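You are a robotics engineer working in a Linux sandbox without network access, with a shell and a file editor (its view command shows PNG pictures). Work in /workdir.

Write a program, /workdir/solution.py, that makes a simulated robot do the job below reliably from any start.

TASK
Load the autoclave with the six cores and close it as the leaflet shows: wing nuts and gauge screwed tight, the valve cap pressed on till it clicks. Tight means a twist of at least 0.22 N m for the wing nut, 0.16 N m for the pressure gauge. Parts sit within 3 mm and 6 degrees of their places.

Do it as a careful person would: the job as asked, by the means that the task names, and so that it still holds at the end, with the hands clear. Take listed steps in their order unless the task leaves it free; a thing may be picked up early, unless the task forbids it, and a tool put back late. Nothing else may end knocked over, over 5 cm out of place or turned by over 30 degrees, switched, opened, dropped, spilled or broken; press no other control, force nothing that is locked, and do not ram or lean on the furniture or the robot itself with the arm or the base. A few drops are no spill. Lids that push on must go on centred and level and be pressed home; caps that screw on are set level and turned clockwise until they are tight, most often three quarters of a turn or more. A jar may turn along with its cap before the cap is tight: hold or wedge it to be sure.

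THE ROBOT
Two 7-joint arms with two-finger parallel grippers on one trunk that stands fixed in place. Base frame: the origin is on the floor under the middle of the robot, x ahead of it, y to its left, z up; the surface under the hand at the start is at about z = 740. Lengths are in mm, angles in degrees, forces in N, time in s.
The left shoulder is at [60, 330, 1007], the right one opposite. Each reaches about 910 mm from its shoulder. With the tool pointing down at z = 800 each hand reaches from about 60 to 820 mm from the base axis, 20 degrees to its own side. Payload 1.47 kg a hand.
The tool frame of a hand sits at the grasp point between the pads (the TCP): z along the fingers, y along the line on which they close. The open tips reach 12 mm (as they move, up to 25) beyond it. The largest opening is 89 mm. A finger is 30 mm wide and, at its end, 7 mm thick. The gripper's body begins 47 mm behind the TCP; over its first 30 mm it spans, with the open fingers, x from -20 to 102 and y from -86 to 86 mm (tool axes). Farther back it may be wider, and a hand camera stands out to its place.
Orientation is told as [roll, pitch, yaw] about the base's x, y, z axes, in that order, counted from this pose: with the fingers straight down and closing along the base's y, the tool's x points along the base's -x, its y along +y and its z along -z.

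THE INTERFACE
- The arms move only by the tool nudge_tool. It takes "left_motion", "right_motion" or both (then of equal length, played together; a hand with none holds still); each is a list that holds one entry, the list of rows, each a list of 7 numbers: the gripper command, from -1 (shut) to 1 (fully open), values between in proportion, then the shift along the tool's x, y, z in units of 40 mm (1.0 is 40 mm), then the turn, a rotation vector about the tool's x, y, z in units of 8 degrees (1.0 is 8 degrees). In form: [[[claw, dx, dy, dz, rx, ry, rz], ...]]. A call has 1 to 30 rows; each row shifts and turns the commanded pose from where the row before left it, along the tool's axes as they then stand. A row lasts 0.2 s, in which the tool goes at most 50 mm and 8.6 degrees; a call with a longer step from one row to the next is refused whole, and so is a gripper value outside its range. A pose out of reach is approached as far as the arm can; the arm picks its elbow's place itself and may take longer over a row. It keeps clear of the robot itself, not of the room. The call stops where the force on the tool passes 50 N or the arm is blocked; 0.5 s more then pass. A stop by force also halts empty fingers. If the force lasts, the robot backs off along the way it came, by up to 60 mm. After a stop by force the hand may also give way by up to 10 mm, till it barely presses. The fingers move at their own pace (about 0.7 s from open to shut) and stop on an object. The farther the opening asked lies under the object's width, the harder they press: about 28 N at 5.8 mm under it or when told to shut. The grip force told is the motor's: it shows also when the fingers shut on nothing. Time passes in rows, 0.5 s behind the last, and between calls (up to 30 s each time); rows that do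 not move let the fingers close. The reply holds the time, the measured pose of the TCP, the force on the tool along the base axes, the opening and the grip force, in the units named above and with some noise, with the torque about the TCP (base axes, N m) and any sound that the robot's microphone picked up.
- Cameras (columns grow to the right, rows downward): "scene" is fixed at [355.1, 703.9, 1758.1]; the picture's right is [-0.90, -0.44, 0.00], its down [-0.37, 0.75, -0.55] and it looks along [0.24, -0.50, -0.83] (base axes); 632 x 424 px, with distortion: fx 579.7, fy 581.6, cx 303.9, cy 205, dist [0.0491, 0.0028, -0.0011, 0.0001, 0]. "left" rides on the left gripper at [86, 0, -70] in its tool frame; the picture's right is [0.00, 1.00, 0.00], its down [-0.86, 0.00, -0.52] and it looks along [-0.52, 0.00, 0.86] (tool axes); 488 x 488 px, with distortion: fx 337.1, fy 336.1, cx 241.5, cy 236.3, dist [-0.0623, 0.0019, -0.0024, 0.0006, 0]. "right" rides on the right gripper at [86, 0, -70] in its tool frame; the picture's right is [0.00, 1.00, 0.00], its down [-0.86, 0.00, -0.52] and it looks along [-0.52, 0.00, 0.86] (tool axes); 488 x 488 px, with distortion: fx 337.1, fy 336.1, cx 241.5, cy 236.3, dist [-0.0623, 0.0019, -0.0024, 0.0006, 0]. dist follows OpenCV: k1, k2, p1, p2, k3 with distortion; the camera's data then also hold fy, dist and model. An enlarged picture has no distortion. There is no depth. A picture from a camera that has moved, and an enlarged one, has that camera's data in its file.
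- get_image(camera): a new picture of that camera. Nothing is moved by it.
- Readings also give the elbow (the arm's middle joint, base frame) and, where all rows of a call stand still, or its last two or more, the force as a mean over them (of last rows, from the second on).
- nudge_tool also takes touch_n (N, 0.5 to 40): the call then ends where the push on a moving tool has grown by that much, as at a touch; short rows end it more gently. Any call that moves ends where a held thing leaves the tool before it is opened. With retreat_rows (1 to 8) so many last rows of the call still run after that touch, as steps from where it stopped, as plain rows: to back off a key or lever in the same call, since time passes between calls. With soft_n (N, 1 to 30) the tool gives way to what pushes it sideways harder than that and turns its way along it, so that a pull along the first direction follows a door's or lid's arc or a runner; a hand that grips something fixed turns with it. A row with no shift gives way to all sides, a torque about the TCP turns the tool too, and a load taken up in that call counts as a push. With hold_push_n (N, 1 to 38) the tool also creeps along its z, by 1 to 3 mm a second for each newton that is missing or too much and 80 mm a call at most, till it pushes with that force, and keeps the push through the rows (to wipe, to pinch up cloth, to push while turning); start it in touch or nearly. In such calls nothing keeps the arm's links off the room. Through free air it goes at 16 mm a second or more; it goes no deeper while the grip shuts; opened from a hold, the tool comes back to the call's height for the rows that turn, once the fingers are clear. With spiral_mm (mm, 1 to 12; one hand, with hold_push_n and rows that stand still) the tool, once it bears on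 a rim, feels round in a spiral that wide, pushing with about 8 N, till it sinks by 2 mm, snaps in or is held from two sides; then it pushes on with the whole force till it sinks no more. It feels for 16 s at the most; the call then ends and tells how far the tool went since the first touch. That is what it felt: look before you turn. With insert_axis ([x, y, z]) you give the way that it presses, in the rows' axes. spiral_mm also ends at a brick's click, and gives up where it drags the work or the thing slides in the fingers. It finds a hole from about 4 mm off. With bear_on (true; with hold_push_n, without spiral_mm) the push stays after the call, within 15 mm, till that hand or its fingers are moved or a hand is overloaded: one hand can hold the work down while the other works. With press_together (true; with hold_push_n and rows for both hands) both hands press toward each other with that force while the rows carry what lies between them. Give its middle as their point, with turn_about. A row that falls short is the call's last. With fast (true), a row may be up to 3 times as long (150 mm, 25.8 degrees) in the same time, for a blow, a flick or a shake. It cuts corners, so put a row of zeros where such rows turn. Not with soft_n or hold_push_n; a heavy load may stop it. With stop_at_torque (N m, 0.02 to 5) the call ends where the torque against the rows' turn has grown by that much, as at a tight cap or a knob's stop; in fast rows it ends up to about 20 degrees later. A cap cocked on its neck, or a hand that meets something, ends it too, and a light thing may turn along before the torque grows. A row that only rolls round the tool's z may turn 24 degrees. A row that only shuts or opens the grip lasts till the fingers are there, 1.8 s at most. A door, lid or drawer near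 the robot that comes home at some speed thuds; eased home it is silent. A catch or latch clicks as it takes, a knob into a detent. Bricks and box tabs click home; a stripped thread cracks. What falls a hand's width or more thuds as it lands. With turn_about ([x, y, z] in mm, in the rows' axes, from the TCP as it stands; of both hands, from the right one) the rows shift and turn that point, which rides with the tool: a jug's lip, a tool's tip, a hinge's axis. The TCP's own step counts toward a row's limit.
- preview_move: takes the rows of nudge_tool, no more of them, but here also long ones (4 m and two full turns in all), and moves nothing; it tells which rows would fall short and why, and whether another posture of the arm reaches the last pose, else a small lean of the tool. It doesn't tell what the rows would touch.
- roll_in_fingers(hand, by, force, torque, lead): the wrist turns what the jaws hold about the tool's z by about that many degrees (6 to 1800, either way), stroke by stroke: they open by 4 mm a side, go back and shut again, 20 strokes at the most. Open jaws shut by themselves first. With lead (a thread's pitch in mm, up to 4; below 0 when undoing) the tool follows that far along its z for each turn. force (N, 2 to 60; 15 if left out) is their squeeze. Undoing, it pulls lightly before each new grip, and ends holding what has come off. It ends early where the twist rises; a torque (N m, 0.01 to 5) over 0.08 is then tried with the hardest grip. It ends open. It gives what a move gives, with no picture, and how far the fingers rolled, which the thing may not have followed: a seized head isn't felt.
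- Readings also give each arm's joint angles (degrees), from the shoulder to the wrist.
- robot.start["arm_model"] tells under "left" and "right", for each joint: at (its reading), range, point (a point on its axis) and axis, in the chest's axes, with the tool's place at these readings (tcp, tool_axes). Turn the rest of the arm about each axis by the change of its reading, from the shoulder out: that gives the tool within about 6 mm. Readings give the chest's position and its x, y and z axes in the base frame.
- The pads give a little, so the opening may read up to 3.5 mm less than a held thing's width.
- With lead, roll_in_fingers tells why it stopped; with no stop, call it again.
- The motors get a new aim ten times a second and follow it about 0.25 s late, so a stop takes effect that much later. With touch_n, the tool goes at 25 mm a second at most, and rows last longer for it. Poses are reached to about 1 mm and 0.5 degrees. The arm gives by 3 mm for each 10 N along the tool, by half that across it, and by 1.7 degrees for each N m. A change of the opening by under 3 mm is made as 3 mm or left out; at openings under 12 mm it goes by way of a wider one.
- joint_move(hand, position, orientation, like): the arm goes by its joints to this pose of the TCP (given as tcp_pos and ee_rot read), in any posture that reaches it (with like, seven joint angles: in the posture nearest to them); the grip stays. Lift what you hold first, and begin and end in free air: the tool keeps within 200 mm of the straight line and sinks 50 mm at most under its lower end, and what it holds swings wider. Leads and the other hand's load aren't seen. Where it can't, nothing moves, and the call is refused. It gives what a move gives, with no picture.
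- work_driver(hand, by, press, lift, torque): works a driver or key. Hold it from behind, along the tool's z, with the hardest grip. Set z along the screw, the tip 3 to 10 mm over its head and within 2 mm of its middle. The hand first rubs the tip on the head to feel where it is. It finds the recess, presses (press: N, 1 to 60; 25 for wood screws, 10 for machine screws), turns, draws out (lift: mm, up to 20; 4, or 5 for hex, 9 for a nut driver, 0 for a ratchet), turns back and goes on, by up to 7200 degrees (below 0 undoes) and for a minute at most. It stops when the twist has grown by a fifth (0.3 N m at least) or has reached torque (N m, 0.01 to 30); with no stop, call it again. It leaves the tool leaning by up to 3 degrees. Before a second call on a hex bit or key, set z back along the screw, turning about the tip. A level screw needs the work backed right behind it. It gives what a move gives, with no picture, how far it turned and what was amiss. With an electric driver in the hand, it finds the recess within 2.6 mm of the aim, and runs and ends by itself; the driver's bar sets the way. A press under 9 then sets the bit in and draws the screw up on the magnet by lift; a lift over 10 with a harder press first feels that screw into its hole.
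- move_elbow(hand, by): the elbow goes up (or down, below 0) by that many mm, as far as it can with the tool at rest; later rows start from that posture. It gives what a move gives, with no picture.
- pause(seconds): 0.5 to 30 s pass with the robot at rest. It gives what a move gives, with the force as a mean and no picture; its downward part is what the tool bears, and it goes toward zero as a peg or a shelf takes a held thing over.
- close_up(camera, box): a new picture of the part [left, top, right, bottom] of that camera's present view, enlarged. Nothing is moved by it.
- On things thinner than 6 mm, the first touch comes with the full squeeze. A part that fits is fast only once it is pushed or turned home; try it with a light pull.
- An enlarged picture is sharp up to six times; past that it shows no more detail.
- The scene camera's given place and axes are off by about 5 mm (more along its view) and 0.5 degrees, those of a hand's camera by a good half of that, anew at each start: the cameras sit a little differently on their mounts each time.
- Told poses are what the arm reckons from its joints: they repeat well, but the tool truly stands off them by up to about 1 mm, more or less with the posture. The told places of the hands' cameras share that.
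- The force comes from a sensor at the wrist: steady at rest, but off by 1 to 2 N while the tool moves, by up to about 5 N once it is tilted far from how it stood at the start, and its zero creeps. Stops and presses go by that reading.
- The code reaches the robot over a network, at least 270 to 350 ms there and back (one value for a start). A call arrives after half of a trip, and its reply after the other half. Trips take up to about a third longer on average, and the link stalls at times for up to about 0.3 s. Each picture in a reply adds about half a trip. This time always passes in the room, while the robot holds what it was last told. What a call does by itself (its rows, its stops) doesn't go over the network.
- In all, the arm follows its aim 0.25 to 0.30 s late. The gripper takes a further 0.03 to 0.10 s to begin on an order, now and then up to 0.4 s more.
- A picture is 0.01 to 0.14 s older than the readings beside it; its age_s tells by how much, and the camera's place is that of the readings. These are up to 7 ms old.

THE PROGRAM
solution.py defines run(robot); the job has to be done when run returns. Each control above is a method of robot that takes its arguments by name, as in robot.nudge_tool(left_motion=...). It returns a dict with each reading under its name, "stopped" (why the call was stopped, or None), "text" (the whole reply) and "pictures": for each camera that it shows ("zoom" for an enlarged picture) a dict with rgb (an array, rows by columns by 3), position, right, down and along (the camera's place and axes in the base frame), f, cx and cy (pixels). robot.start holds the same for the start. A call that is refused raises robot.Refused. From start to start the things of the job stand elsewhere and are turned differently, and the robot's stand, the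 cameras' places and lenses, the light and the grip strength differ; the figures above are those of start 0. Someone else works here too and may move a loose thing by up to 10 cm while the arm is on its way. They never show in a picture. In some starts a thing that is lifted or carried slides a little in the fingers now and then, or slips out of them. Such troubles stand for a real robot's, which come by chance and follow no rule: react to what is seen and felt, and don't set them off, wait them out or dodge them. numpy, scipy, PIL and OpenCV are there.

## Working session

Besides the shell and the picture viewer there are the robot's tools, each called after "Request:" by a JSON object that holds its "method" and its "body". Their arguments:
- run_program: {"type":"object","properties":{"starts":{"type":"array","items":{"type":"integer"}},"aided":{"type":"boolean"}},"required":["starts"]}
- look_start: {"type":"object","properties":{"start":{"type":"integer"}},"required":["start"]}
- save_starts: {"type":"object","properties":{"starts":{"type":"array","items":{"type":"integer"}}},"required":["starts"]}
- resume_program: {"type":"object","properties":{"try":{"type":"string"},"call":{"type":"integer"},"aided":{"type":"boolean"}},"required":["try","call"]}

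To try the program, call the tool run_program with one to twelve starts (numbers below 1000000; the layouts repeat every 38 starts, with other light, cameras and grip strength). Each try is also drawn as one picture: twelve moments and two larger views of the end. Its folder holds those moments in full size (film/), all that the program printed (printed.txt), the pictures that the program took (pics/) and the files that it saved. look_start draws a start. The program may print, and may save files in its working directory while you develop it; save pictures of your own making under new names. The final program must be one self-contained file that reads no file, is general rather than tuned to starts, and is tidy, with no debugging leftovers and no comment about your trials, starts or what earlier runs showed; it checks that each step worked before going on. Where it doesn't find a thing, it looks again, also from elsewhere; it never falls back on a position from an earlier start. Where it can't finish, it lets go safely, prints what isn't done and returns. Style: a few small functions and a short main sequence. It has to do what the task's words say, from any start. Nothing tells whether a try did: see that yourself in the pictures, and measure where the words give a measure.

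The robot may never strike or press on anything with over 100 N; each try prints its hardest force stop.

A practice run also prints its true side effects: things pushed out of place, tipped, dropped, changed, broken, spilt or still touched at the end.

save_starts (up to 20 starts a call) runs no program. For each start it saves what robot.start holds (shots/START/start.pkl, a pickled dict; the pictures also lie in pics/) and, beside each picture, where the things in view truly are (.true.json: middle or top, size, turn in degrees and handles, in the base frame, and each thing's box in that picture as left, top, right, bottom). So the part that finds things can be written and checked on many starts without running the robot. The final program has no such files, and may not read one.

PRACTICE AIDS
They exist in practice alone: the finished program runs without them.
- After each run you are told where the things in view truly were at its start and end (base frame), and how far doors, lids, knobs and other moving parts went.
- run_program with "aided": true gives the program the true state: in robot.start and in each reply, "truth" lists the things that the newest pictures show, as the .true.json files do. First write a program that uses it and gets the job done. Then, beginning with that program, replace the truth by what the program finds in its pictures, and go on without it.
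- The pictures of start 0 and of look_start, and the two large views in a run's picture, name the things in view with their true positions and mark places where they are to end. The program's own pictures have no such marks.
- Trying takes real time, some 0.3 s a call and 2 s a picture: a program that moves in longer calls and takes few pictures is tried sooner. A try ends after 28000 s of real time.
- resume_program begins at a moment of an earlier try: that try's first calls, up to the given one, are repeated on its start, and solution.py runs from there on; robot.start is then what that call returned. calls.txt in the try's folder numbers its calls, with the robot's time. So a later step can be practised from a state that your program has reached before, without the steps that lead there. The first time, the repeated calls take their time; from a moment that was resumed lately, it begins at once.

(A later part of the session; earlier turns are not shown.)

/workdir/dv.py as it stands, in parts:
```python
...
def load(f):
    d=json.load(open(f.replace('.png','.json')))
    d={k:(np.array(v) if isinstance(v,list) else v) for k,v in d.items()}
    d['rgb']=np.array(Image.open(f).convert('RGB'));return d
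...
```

View /workdir/v/a.png

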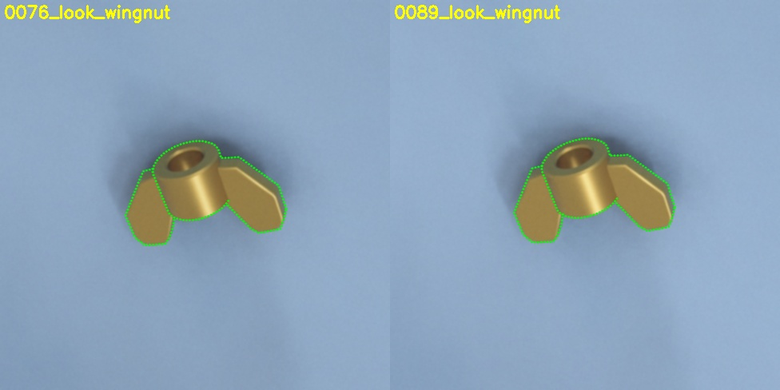

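```bash
cd /workdir
ls shots shots/11 shots/11/pics 2>/dev/null | tr '\n' ' '; cat truth.py | head -30; python3 - <<'E'
import json,glob
for f in glob.glob('/workdir/shots/11/**/*.true.json',recursive=True)+glob.glob('/workdir/pics/*.true.json')[:0]:
    d=json.load(open(f));d=d if isinstance(d,list) else d.get('things',d);print(f,len(d),[t['name'] for t in d])
E
```

```text
shots: 0 1 10 11 12 13 14 15 16 17 18 19 2 3 4 5 6 7 8 9  shots/11: pics start.pkl  shots/11/pics: 000_left.json 000_left.png 000_left.true.json 000_right.json 000_right.png 000_right.true.json 000_scene.json 000_scene.png 000_scene.true.json import json,glob,numpy as np
def truth(s):
    T={}
    for c in ('scene','left','right'):
        for t in json.load(open(f'shots/{s}/pics/000_{c}.true.json'))['things']:
            T[(t['name'],tuple(t['centre']))]=t
    return list(T.values())
if __name__=='__main__':
    import sys
    for t in truth(int(sys.argv[1])): print(t['name'],t['centre'],t['size'],t['yaw'],t['tilt'],t['foot_top_z'])
/workdir/shots/11/pics/000_scene.true.json 16 ['lower carrier', 'core shelf', 'concrete core', 'concrete core', 'concrete core', 'concrete core', 'concrete core', 'concrete core', 'red seal', 'autoclave lid', 'thick washer', 'thick washer', 'thick washer', 'thick washer', 'wing nut', 'wing nut']
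/workdir/shots/11/pics/000_right.true.json 16 ['lower carrier', 'core shelf', 'concrete core', 'concrete core', 'concrete core', 'concrete core', 'concrete core', 'concrete core', 'red seal', 'autoclave lid', 'thick washer', 'thick washer', 'thick washer', 'thick washer', 'wing nut', 'wing nut']
/workdir/shots/11/pics/000_left.true.json 16 ['lower carrier', 'core shelf', 'concrete core', 'concrete core', 'concrete core', 'concrete core', 'concrete core', 'concrete core', 'red seal', 'autoclave lid', 'thick washer', 'thick washer', 'thick washer', 'thick washer', 'wing nut', 'wing nut']
```

```bash
cd /workdir && ls && ls src && wc -l src/*.py && cat mk.sh lg.sh ed.py
```

```text
__pycache__
core.py
dv.py
dvo.py
ed.py
lg.sh
m1.py
m10.py
m11.py
m12.py
m2.py
m3.py
m4.py
m5.py
m6.py
m7.py
m8.py
m9.py
mk.sh
mont.py
pics
runs
shots
solution.py
src
start0
sv.py
t1.py
t2.py
t3.py
t4.py
t5.py
truth.py
v
vis.py
a_head.py
b_arm.py
c_view.py
d_fit.py
e_parts.py
f_room.py
g_find.py
h_handle.py
i_steps.py
x1.py
x2.py
x3.py
x4.py
x5.py
x6.py
x7.py
x_base.py
x_dev.py
x_exp.py
y1.py
y2.py
y3.py
y4.py
y5.py
y6.py
y7.py
y8.py
   76 src/a_head.py
  108 src/b_arm.py
   83 src/c_view.py
  148 src/d_fit.py
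  104 src/e_parts.py
  114 src/f_room.py
  144 src/g_find.py
  192 src/h_handle.py
  144 src/i_steps.py
   21 src/x1.py
   19 src/x2.py
   19 src/x3.py
   21 src/x4.py
   23 src/x5.py
   10 src/x6.py
   32 src/x7.py
   59 src/x_base.py
   39 src/x_dev.py
   45 src/x_exp.py
   13 src/y1.py
   11 src/y2.py
   20 src/y3.py
   40 src/y4.py
   51 src/y5.py
   51 src/y6.py
    9 src/y7.py
   13 src/y8.py
 1609 total
#!/bin/bash
# mk.sh yN : core + dev helpers + main yN
cd /workdir; cat src/[a-w]_*.py src/x_dev.py src/$1.py > solution.py; cat src/[a-w]_*.py > core.py; python3 -m py_compile solution.py
#!/bin/bash
# lg.sh run [grep -v pattern] : compact log
sed -e 's/clock: //' -e 's/stopped in row [0-9]* ([a-z]* hand): //' -e 's/; the commanded pose is now the measured one//' -e 's/the torque grew by the amount asked/TORQUE/' /workdir/runs/$1/log.txt | grep -v -E "${2:-^$}" | cut -c1-${3:-220}
def sub(p,a,b):
    p='/workdir/src/'+p;s=open(p).read();assert s.count(a)==1,(p,a,s.count(a));open(p,'w').write(s.replace(a,b))
def between(p,a,b,new):
    p='/workdir/src/'+p;s=open(p).read();i=s.index(a);j=s.index(b,i) if b else len(s);open(p,'w').write(s[:i]+new+s[j:])
```

```bash
cd /workdir && cat src/a_head.py src/b_arm.py src/c_view.py
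```

```text
"""Loads the bench autoclave and closes it, in the order of its leaflet."""
from collections import namedtuple
from itertools import product

import cv2
import numpy as np
from scipy.spatial import ConvexHull
from scipy.spatial.transform import Rotation

UP = np.array([0.0, 0.0, 1.0])
TABLE = 740.0


class Trouble(Exception):
    """A step went wrong in a way that another attempt may mend."""


class Lost(Exception):
    """The job can't be finished."""


# ---------------------------------------------------------------- poses (4 x 4 matrices, mm and degrees)

def turn(vector):
    return Rotation.from_rotvec(np.asarray(vector, float), degrees=True).as_matrix()


def pose(at=(0, 0, 0), axes=np.eye(3)):
    matrix = np.eye(4)
    matrix[:3, :3], matrix[:3, 3] = axes, at
    return matrix


def spin(degrees):
    return pose(axes=turn([0, 0, degrees]))


def raised(frame, by):
    return pose([0, 0, by]) @ frame


def inverse(frame):
    return pose(-frame[:3, :3].T @ frame[:3, 3], frame[:3, :3].T)


def apply(frame, points):
    return np.asarray(points, float) @ frame[:3, :3].T + frame[:3, 3]


def heading(vector):
    return np.degrees(np.arctan2(vector[1], vector[0]))


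def polar(radius, degrees, z=0.0):
    angle = np.radians(degrees)
    return np.stack(np.broadcast_arrays(radius * np.cos(angle), radius * np.sin(angle), z), -1)


def wrap(degrees, period=360):
    return (degrees + period / 2) % period - period / 2


def slant(frame):
    """Angle between the frame's z axis and the upright."""
    return np.degrees(np.arccos(np.clip(frame[2, 2], -1, 1)))


def apart(a, b):
    """Distance in plan between two frames."""
    return np.linalg.norm(a[:2, 3] - b[:2, 3])


def pointing(yaw, tilt=0.0):
    """Tool axes with the fingers down; a positive tilt lifts the camera's side."""
    return turn([0, 0, yaw]) @ turn([0, tilt, 0]) @ np.diag([-1.0, 1.0, -1.0])


# ---------------------------------------------------------------- arms

def tip_reach(width):
    """How far the finger tips stand beyond the TCP at this opening."""
    return np.sqrt(55 ** 2 - ((width - 17) / 2) ** 2) - 30.4


class Arm:
    def __init__(self, robot, name):
        self.robot, self.name = robot, name
        self.model = {key: np.array(value, float) for key, value in robot.start["arm_model"][name].items()}
        self.chest = np.array(robot.start["chest position"])
        self.shoulder = self.chest + self.model["point"][0]
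        self.opening, self.mount, self.tint, self.heard = 89.0, np.eye(4), None, ""
        self.read(robot.start)
        self.aim = self.pose

    def read(self, reply):
        angles = Rotation.from_euler("xyz", reply[self.name + "_ee_rot"], degrees=True)
        self.pose = pose(reply[self.name + "_tcp_pos"], angles.as_matrix() @ pointing(0))
        self.width = reply[self.name + "_gripper_width"]
        self.force = np.array(reply.get(self.name + "_mean force", reply[self.name + "_force"]))
        self.torque = np.array(reply[self.name + "_torque"])
        self.joints = np.array(reply[self.name + "_joint angles"])
        self.stopped, self.text = reply["stopped"], reply["text"]
        self.heard += " ".join(line for line in self.text.splitlines() if line.startswith("heard"))

    def forward(self, joints):
        """Joint axes, joint places, tool axes and TCP for a batch of postures."""
        m, count = self.model, len(joints)
        rot, shift, axes, points = np.tile(np.eye(3), (count, 1, 1)), np.tile(self.chest, (count, 1)), [], []
        for j in range(7):
            axes.append(rot @ m["axis"][j])
            points.append(rot @ m["point"][j] + shift)
            rot = rot @ turn(np.outer(joints[:, j] - m["at"][j], m["axis"][j]))
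            shift = points[-1] - rot @ m["point"][j]
        return np.stack(axes, 1), np.stack(points, 1), rot @ m["tool_axes"].T, rot @ m["tcp"] + shift

    def solve(self, frames, seed=None):
        """Elbow-up postures for a batch of tool poses, and how comfortable they are (below 0: out of reach)."""
        frames = np.reshape(frames, (-1, 4, 4))
        side, (low, high) = np.sign(self.model["axis"][0, 2]), self.model["range"].T
        bearing = heading((frames[:, :3, 3] - 200 * frames[:, :3, 2] - self.shoulder).T)
        yaw = heading(frames[:, :3, 1].T) - 90
        joints = np.tile([0.0, 20, 0, 100, 0, 60, 0], (len(frames), 1))
        joints[:, 0], joints[:, 6] = side * bearing, side * wrap(180 - yaw + bearing)
        if seed is not None:
            joints[:] = seed
        weight = np.array([1, 1, 0.15, 1, 1, 1, 1.0])
        for _ in range(30):
            axes, points, rot, tcp = self.forward(joints)
            miss = np.hstack([frames[:, :3, 3] - tcp,
                              300 * Rotation.from_matrix(frames[:, :3, :3] @ rot.transpose(0, 2, 1)).as_rotvec()])
            jac = np.concatenate([np.cross(axes, tcp[:, None] - points), 300 * axes], 2) * weight[:, None]
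            step = jac @ np.linalg.solve(jac.transpose(0, 2, 1) @ jac + 60 * np.eye(6), miss[..., None])
            step = np.degrees(step[..., 0]) * weight
            joints = np.clip(joints + step / np.maximum(1, np.abs(step).max(1, keepdims=True) / 20), low, high)
        ease = np.column_stack([np.minimum(joints - low, high - joints) - [15, 10, 15, 5, 30, 10, 25],
                                2.5 * (joints[:, 3] - 32), 60 - np.abs(joints[:, 2])]).min(1)
        return joints, np.where(np.linalg.norm(miss, axis=1) < 1.5, ease, -99)

    def travel(self, frame):
        """A free move by the joints."""
        angles = Rotation.from_matrix(frame[:3, :3] @ pointing(0)).as_euler("xyz", degrees=True)
        self.read(self.robot.joint_move(hand=self.name, position=frame[:3, 3].tolist(), orientation=angles.tolist(),
                                        like=self.solve(frame)[0][0].tolist()))
        self.aim = self.pose if self.stopped else frame

    def arc(self, goal):
        """Poses from here to the goal round the shoulder, such that the wrist never winds past its stop."""
        ends = []
        for frame in (self.aim, goal):
            offset = frame[:3, 3] - self.shoulder
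            yaw = heading(frame[:3, 1]) - 90
            lean = Rotation.from_matrix(pointing(yaw).T @ frame[:3, :3]).as_rotvec(degrees=True)
            wrist = (yaw - heading(offset - 200 * frame[:3, 2])) % 360
            ends.append([np.hypot(*offset[:2]), heading(offset), offset[2], heading(offset - 200 * frame[:3, 2]) + wrist, *lean])
        change = np.subtract(ends[1], ends[0])
        count = max(np.linalg.norm(goal[:3, 3] - self.aim[:3, 3]) / 30, np.linalg.norm(change[3:]) / 7.5)
        return np.array([pose(self.shoulder + polar(*row[:3]), pointing(row[3]) @ turn(row[4:]))
                         for row in np.linspace(*ends, int(count) + 2)])

    def move(self, *frames, step=40, twist=8, rest=0, **options):
        """Straight moves through the given poses; tells whether something stopped them."""
        rows = []
        for frame in frames:
            change = Rotation.from_matrix(self.aim[:3, :3].T @ frame[:3, :3]).as_rotvec(degrees=True)
            way = self.aim[:3, :3].T @ (frame[:3, 3] - self.aim[:3, 3])
            count = max(1, int(np.ceil(max(np.linalg.norm(way) / step, np.linalg.norm(change) / twist))))
            rows += [[*(turn(-change * i / count) @ way / count / 40), *(change / count / 8)] for i in range(count)]
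            self.aim = frame
        rows = [[float(x) for x in (self.opening / 44.5 - 1, *row)] for row in rows + [np.zeros(6)] * rest]
        for first in range(0, len(rows), 30):
            self.read(self.robot.nudge_tool(**{self.name + "_motion": [rows[first:first + 30]]}, **options))
            if self.stopped or "out of reach" in self.text:
                self.aim = self.pose
                return True
        return False

    def rise(self):
        """Takes a low hand straight up, clear of everything."""
        if self.aim[2, 3] < 925:
            self.move(raised(self.aim, 930 - self.aim[2, 3]))

    def grip(self, opening):
        self.opening = float(np.clip(opening, 0, 89))
        self.move(rest=1)


# ---------------------------------------------------------------- pictures

CAMERA = pose([86, 0, -70], np.array([[0, 1, 0], [-0.857, 0, -0.515], [-0.515, 0, 0.857]]).T)
GREY, BRASS, RED, BARE, WOOD = range(5)


def ramp(values, low, high):
    return np.clip((values - low) / (high - low), 0, 1)


def fill(image, corners, value):
    """Paints the convex hull of the corners, which are given as row and column."""
    cv2.fillConvexPoly(image, cv2.convexHull(np.round(16 * corners[:, 1::-1]).astype(np.int32)), float(value), shift=4)


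def disc(radius):
    return cv2.getStructuringElement(cv2.MORPH_ELLIPSE, (2 * int(radius) + 1,) * 2)


class View:
    """An undistorted picture from a hand's camera, with the things that may hide others in it."""

    def __init__(self, picture, arm, blockers=()):
        u, _, v = np.linalg.svd(np.column_stack([picture["right"], picture["down"], picture["along"]]))
        self.arm, self.told = arm, pose(picture["position"], u @ v)
        self.focal, self.centre = picture["f"], np.array([picture["cx"], picture["cy"]])
        self.rgb = cv2.GaussianBlur(picture["rgb"].astype(np.float32), (0, 0), 0.8)
        self.blockers = [(fingers(arm.width), arm.pose), *blockers]
        self.colours = self.sort_colours()

    @property
    def camera(self):
        return self.told @ self.arm.mount

    def scale(self, point):
        """Pixels to the mm at this point."""
        return self.focal / max(20, apply(inverse(self.camera), point)[2])

    def project(self, points):
        local = apply(inverse(self.camera), points)
        return self.centre + self.focal * local[..., :2] / np.maximum(local[..., 2:], 1)

    def sort_colours(self):
        """How surely each pixel is grey, brass, red, bare bench or wood. The blue bench gives the colour cast."""
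        red, green, blue = np.log(self.rgb + 8).transpose(2, 0, 1)
        hues = np.dstack([red - blue, green - (red + blue) / 2])
        if self.arm.tint is None:
            self.arm.tint = np.median(hues[hues[..., 0] <= np.percentile(hues[..., 0], 50)], axis=0)
        warmth, yellow = (hues - self.arm.tint).transpose(2, 0, 1)
        bare, warm = ramp(warmth, 0.21, 0.13), ramp(warmth, 0.42, 0.56)
        brass, red = warm * ramp(yellow, 0.045, 0.085), warm * ramp(yellow, -0.06, -0.14)
        shown = np.ones(warmth.shape, np.float32)
        for shape, frame in self.blockers:
            for solid in shape.solids:
                fill(shown, self.project(apply(frame, solid))[:, ::-1], 0)
        return np.dstack([1 - bare - warm, brass, red, bare, warm - brass - red]) * cv2.erode(shown, disc(4))[..., None]

    def plan(self, colour, corner, size, cell=1):
        """A colour as it lies on a level grid whose rows run along x from the corner."""
        steps = self.camera[:3, :3].T @ np.column_stack([[0, cell, 0], [cell, 0, 0], corner - self.camera[:3, 3]])
        lens = np.array([[self.focal, 0, self.centre[0]], [0, self.focal, self.centre[1]], [0, 0, 1]])
        return cv2.warpPerspective(self.colours[..., colour].astype(np.float32), lens @ steps, size[::-1],
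                                   flags=cv2.INTER_LINEAR | cv2.WARP_INVERSE_MAP)


def snap(arm, point=None, radius=None, blockers=()):
    """A picture from the hand's camera, enlarged round a point if one is given."""
    box = [0, 0, 488, 488]
    if radius:
        x, y, depth = apply(inverse(arm.pose @ CAMERA @ arm.mount), point)
        half = np.clip(337 * radius / depth, 41, 243)
        u, v = np.clip([241.5 + 337 * x / depth, 236.3 + 337 * y / depth], half, 487 - half)
        box = [int(edge) for edge in (u - half, v - half, u + half, v + half)]
    return View(arm.robot.close_up(camera=arm.name, box=box)["pictures"]["zoom"], arm, blockers)


def viewpoint(arm, point, distance, wrist, tilt, lean=0):
    """The tool pose that centres the point in the camera, leaning away from the shoulder by so many degrees."""
    bearing = heading(point - arm.shoulder)
    axes = turn(polar(lean, bearing - 90)) @ pointing(bearing + wrist, tilt)
    return pose(point - axes @ apply(CAMERA, [0, 0, distance]), axes)
```

```bash
cd /workdir && cat src/d_fit.py src/e_parts.py
```

```text
# ---------------------------------------------------------------- shapes, and fitting them to pictures

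def circle(radius, z, at=(0, 0), count=48):
    return polar(radius, np.arange(count) * 360 / count, z) + [at[0], at[1], 0]


def lathe(*profile, at=(0, 0), count=48):
    return np.vstack([circle(radius, z, at, count) for radius, z in profile])


def block(xs, ys, zs):
    return np.array(list(product(xs, ys, zs)), float)


class Shape:
    """Convex solids, given by their corners, and closed lines that show on them."""

    def __init__(self, solids, rims=()):
        self.solids, self.rims = list(solids), list(rims)
        self.faces = [np.unique(ConvexHull(solid).equations.round(4), axis=0) for solid in self.solids]
        self.corners = np.vstack(self.solids)
        self.middle = (self.corners.min(0) + self.corners.max(0)) / 2
        self.radius = np.linalg.norm(self.corners - self.middle, axis=1).max()

    def hides(self, eye, points, margin):
        hidden = np.zeros(len(points), bool)
        for faces in self.faces:
            near = faces[:, :3] @ eye + faces[:, 3] - margin
            far = points @ faces[:, :3].T + faces[:, 3] - margin
            cut = near / np.where(np.abs(near - far) < 1e-9, 1e-9, near - far)
            enters = np.where((near > 0) & (far <= 0), cut, 0).max(1)
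            leaves = np.where((near <= 0) & (far > 0), cut, 1).min(1)
            hidden |= ~((near > 0) & (far > 0)).any(1) & (enters < leaves)
        return hidden

    def outline(self, view, frame):
        """Visible edge points in the shape's own axes, and the edges' normals in the picture."""
        loops = [solid[cv2.convexHull(view.project(apply(frame, solid)).astype(np.float32), returnPoints=False)[:, 0]]
                 for solid in self.solids] + self.rims
        points, normals = [], []
        for loop in loops:
            loop = np.vstack([loop, loop[:1]])
            steps = np.diff(view.project(apply(frame, loop)), axis=0)
            lengths = np.linalg.norm(steps, axis=1) + 1e-9
            run = np.append(0, np.cumsum(lengths))
            marks = np.arange(2, run[-1], max(4, run[-1] / 250))
            index = np.searchsorted(run, marks) - 1
            points.append(loop[index] + np.diff(loop, axis=0)[index] * ((marks - run[index]) / lengths[index])[:, None])
            normals.append(steps[index, ::-1] * [1, -1] / lengths[index, None])
        points, normals = np.vstack(points), np.vstack(normals)
        placed = apply(frame, points)
        pixels = view.project(placed)
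        shown = ((pixels > 3) & (pixels < np.array(view.rgb.shape[1::-1]) - 4)).all(1)
        for shape, where, margin in [(self, frame, -0.15)] + [(*blocker, 0.8) for blocker in view.blockers]:
            back = inverse(where)
            shown &= ~shape.hides(apply(back, view.camera[:3, 3]), apply(back, placed), margin)
        return points[shown], normals[shown]


def nearest_edges(image, pixels, normals, reach):
    """Offset along each normal of the best edge within reach, and whether there is one."""
    offsets = np.arange(-np.ceil(reach) - 1, np.ceil(reach) + 1.1, 0.5)
    grid = (pixels[:, None] + offsets[:, None] * normals[:, None]).astype(np.float32)
    profile = cv2.remap(image, grid[..., 0], grid[..., 1], cv2.INTER_LINEAR, borderMode=cv2.BORDER_REPLICATE)
    slope = np.linalg.norm(np.atleast_3d(profile[:, 2:] - profile[:, :-2]), axis=2)
    before, here, after = slope[:, :-2], slope[:, 1:-1], slope[:, 2:]
    peaks = here * (here > before) * (here >= after) * (here > 2.5) * np.exp(-(offsets[2:-2] / reach) ** 2)
    best = np.arange(len(pixels)), peaks.argmax(1)
    bend = np.minimum(before[best] - 2 * here[best] + after[best], -1e-6)
    return offsets[2:-2][best[1]] + 0.25 * (before[best] - after[best]) / bend, peaks[best] > 0


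def nudged(frame, change, centre=np.zeros(3), axes=np.eye(3)):
    """The frame shifted, and turned about one of its points, along the given axes."""
    point = apply(frame, centre)
    return pose(point + axes @ change[:3], turn(axes @ change[3:6])) @ pose(-point) @ frame


def fit(views, shape, frame, spread, reach=3.0, axes=np.eye(3), arm=None):
    """Moves the shape onto the edges in the views; with an arm, that hand's camera mount is fitted too.

    Spread is how far the pose may be off (x, y, z and turns about them), reach how far edges are sought, in mm.
    Returns the pose and the share of the outline that lies on edges.
    """
    spread = np.array(list(spread) + [3, 3, 3, 0.3, 0.3, 0.3] * (arm is not None), float)
    change, share = np.zeros(len(spread)), 0.0

    def place(values):
        if arm:
            arm.mount = pose(values[6:9], turn(values[9:]))
        return nudged(frame, values, shape.middle, axes)

    for scope in np.geomspace(reach, 0.3, 9):
        where, found, total = place(change), [], 0
        for view in views:
            points, normals = shape.outline(view, where)
            total += len(points)
            if len(points):
                scale = view.scale(apply(where, shape.middle))
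                pixels = view.project(apply(where, points))
                offset, seen = nearest_edges(view.rgb, pixels, normals, max(2, scope * scale))
                goal = (pixels * normals).sum(1) + offset
                found.append((view, points[seen], normals[seen], goal[seen], max(0.7, 0.12 * scale, scope * scale / 3)))
        if total < 20:
            return frame, 0.0

        def misses(values):
            where = place(values)
            return np.concatenate([((view.project(apply(where, points)) * normals).sum(1) - goal) / width
                                   for view, points, normals, goal, width in found])

        miss = misses(change)
        slopes = np.column_stack([(misses(change + step) - miss) / 0.01 for step in 0.01 * np.eye(len(change))])
        for _ in range(3):
            weighted = slopes.T * (0.25 / (1 + miss ** 2))
            step = np.linalg.solve(weighted @ slopes + np.diag(spread ** -2), -weighted @ miss - change / spread ** 2)
            change, miss = change + step, miss + slopes @ step
        share = np.sum(np.abs(miss) < 1.5) / total
    return place(change), share


def match(view, kind, point, reach):
    """Resting poses of a kind within reach of the point, each with how well it suits the colours, the best first."""
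    cell, size = 1 + (reach > 150 or kind.shape.radius > 50), kind.shape.radius
    half, eye = int((1.2 * size + 12) / cell), view.camera[:3, 3]
    span, middle = half + reach // cell, np.append(point[:2], TABLE + kind.level)
    seen = {colour: view.plan(colour, middle - [span * cell, span * cell, 0], (2 * span + 1,) * 2, cell)
            for colour in set(kind.colours)}
    found = []
    for rest in kind.rests[::3 if reach > 150 and len(kind.rests) > 12 else 1]:
        frame = pose(np.append(point[:2] - apply(rest, kind.shape.middle)[:2], TABLE)) @ rest
        layers = sorted(zip([apply(frame, solid) for solid in kind.shape.solids], kind.colours), key=lambda layer: layer[0][:, 2].max())
        stencil = np.full((2 * half + 1,) * 2, BARE, np.uint8)
        for corners, colour in layers + [(apply(frame, hole), BARE) for hole in kind.holes]:
            fill(stencil, (eye + (corners - eye) * (middle[2] - eye[2]) / (corners[:, 2:] - eye[2]) - middle) / cell + half, colour)
        score = weights = 0
        for colour, image in seen.items():
            inside = (stencil == colour).astype(np.float32)
            if inside.sum() * cell ** 2 > 40:
                band = cv2.dilate(inside, disc(6 / cell)) - inside
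                weight = inside.sum() ** 0.5
                score = score + weight * cv2.matchTemplate(image, inside / inside.sum() - band / band.sum(), cv2.TM_CCORR)
                weights += weight
        score /= weights
        for peak in np.argwhere((score > 0.3) & (score == cv2.dilate(score, disc(14 / cell)))):
            found.append((score[tuple(peak)], pose([*(peak * cell - reach // cell * cell), 0]) @ frame))
    return sorted(found, key=lambda entry: -entry[0])


# ---------------------------------------------------------------- the parts; each stands on z = 0 as it is to be fitted

STUDS = [polar(66, 45 + 90 * k) for k in range(4)]
RINGS = [polar(28.5, 120 * k) for k in range(3)]
VALVE = polar(36, 0)
WING = [(6.5, 2.2), (12, 2.8), (18.9, 12), (18.9, 18.8), (17.3, 21.5), (12, 21.9), (10.4, 20.3), (6.5, 12)]
ROUND = range(0, 360, 15)


def fingers(width):
    half, tip = width / 2, tip_reach(width)
    solids = [block((-15, 15), (half, half + 7), (tip - 41, tip)),
              block((-8.5, 8.5), (half, half + 13.5), (tip - 41, tip - 9.5)),
              np.vstack([block((-14, 14), (half, half + 24), [tip - 41]), block((-14, 14), (0, half + 52), [tip - 70])])]
    return Shape(solids + [solid * [1, -1, 1] for solid in solids])


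def ring_lines(z):
    return [circle(radius, z, at) for at in RINGS for radius in (15.5, 17.3)]


def standing(period=1, step=15):
    return [spin(yaw) for yaw in range(0, period, step)]


def lying(height, period=360, step=15):
    return [spin(yaw) @ pose([0, 0, height], turn([90, 0, 0])) for yaw in range(0, period, step)]


class Grip:
    """Ways to hold a part such that the jaws close on a line of it, as tool poses in the part's axes."""

    def __init__(self, line, width, yaws, tilts, shifts, depths, axes=np.eye(3)):
        self.line, self.width = np.linspace(*np.array(line, float), 25), width
        self.tools = np.array([pose(self.line[12], axes @ pointing(yaw, tilt)) @ pose([shift, 0, depth - tip_reach(width)])
                               for yaw, tilt, shift, depth in product(yaws, tilts, shifts, depths)])

    def bite(self, tools):
        """The share of the line that lies well between the pads."""
        local = (self.line - tools[:, None, :3, 3]) @ tools[:, :3, :3]
        inside = (np.abs(local[..., 0]) < 13) & (local[..., 2] < tip_reach(self.width) - 1)
        return inside.mean(1)


class Kind:
    """A sort of part: its shape and colours, how it may lie about, and how it may be held."""

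    def __init__(self, name, shape, colours, level, rests, turns, grips, holes=(), drop=2.5):
        self.name, self.shape, self.colours, self.level, self.rests = name, shape, colours, level, rests
        self.turns, self.grips, self.holes, self.drop = np.array([spin(yaw) for yaw in turns]), grips, holes, drop


def axis(top, bottom, at=(0, 0)):
    return [(*at, top), (*at, bottom)]


POT = Shape([lathe((78, -12), (78, -0.5), (77.5, 0), count=96)]
            + [lathe((3.8, 0), (3.8, 31), (2.6, 33), at=at, count=16) for at in STUDS],
            [circle(77.75, -0.2, count=96), circle(48.2, 3, count=96)])
WALL = Shape([np.vstack([polar(radius, [15 * k, 15 * k + 15], z) for radius in radii for z in (-100, top)])
              for k in range(24) for radii, top in (((48.4, 51), 3), ((51, 78), 0))] + POT.solids[1:])
FOOT = Shape([block((-85, 85), (-85, 85), (-100, -84)), block((-10, 16), (-110, 110), (-100, -91)),
              block((85, 500), (-59, -43), (-100, -82)), lathe((49, -100), (49, -80))])

FLANGE = Kind("pot", Shape(POT.solids[:1]), [GREY], 100, [pose([0, 0, 100])], [0], [])
LEANS = (-20, -10, 0, 10, 20, 30)
ASKEW = (-90, -55, -45, -32, 32, 45, 55, 90)
CARRIER = Kind("carrier", Shape([lathe((46.5, 0), (46.5, 4), count=72), lathe((7, 4), (7, 34), count=24),
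                                 lathe((4, 34), (4, 76), (2.3, 78), count=16)], ring_lines(7)),
               [GREY] * 3, 4, standing(120), (0, 120, 240), [Grip(axis(76, 50), 8, range(0, 120, 15), LEANS, [0], [10])])
SHELF = Kind("shelf", Shape([lathe((46.5, 0), (46.5, 3), count=72), lathe((7.5, 3), (7.5, 28), count=24)],
                            ring_lines(6) + [circle(4.5, 28, count=24)]),
             [BRASS] * 2, 3, standing(120), (0, 120, 240), [Grip(axis(28, 12), 15, range(0, 120, 15), LEANS, [0], [6])])
CORE = Kind("core", Shape([lathe((13.2, 0), (14, 0.8), (14, 23.2), (13.2, 24))], [circle(13.7, 23.7)]),
            [GREY], 14, standing() + lying(14, 180, 30), ROUND,
            [Grip(axis(23.5, 6), 28, [0], LEANS, (-10, -5, 0, 5, 10), (0, 4, 8)), Grip(axis(23, 1), 28, [0], ASKEW, [0], [6])], drop=24)
SEAL = Kind("seal", Shape([lathe((58, 0), (59, 1), (59, 7), (58, 8), count=96)], [circle(52.3, 8, count=96)]),
            [RED], 5, standing(), ROUND, [Grip(axis(8, 0, (0, 54.3)), 9, (0, 180), (-8, 0, 8), [0], [2.5])],
            holes=[circle(52, 5)], drop=6)
LID = Kind("lid", Shape([lathe((60.4, 0), (60.4, 6), count=96), lathe((11, 6), (11, 32), count=24),
                         lathe((5, 32), (5, 39), (3.8, 41), count=16), lathe((7, 6), (7, 11), at=VALVE, count=16),
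                         lathe((3, 11), (3, 26), at=VALVE, count=12)]
                        + [lathe((11.5, 0), (11.5, 6), at=at, count=24) for at in STUDS],
                        [circle(4.8, 6, at, 24) for at in STUDS]),
           [GREY] * 3 + [BRASS] * 2 + [GREY] * 4, 6, standing(360, 10), [0], [Grip(axis(32, 12), 22, ROUND, LEANS, [0], [7])])
WASHER = Kind("washer", Shape([lathe((9.7, 0), (10.5, 0.8), (10.5, 4.2), (9.7, 5))], [circle(4.9, 5, count=24), circle(9.7, 5)]),
              [GREY], 18, [pose([0, 0, 15]), np.eye(4)], ROUND, [Grip(axis(5, -4), 21, [0], (-10, 0, 10, 20), (-6, 0, 6), [5])],
              holes=[circle(4.3, 5)], drop=12)
NUT = Kind("wing nut", Shape([lathe((7.4, 0), (8, 0.6), (8, 11.4), (7.4, 12), count=32)]
                             + [np.array([(side * x, y, z) for x, z in WING for y in (-2, 2)]) for side in (-1, 1)]),
           [BRASS] * 3, 9, lying(8) + standing(180), (0, 180),
           [Grip(axis(18.8, 12), 37.8, [90], (-15, 0, 15) + ASKEW, (-11, -7, 0, 7, 11), (4, 9)),
            Grip([(-12, 0, 11), (12, 0, 11)], 22, (0, 180), [0], (-6, 0, 6), [6], turn([90, 0, 0]))], drop=1.5)
GAUGE = Kind("gauge", Shape([lathe((10, 0), (10.5, 0.5), (10.5, 12.5), (5, 15), count=32), lathe((4.5, 15), (4.5, 22), count=16),
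                             apply(pose([0, 0, 46], turn([90, 0, 0])), lathe((23.5, -11), (25, -9.5), (25, 9.5), (23.5, 11)))]),
             [BRASS, BRASS, GREY], 16, lying(11) + standing(180), (0, 180),
             [Grip([(0, -9.5, 46), (0, 9.5, 46)], 50, [90], (-20, 0, 20) + ASKEW, (-6, 0, 6), [10], turn([0, roll, 0]))
              for roll in (0, -18, 18, -36, 36)], drop=0.5)
CAP = Kind("valve cap", Shape([lathe((11, 0), (11, 14)), lathe((11, 14), (11, 24), (9, 26))], [circle(9, 26)]),
           [GREY, RED], 20, standing() + lying(11, 360, 30), ROUND,
           [Grip(axis(24, 8), 22, [0], (-30, -20, -10, 0, 10, 20, 30, 45), (-7, 0, 7), (0, 5)), Grip(axis(24, 2), 22, [0], ASKEW, [0], [6])])
KINDS = [CARRIER, SHELF, CORE, SEAL, LID, WASHER, NUT, GAUGE, CAP]
```

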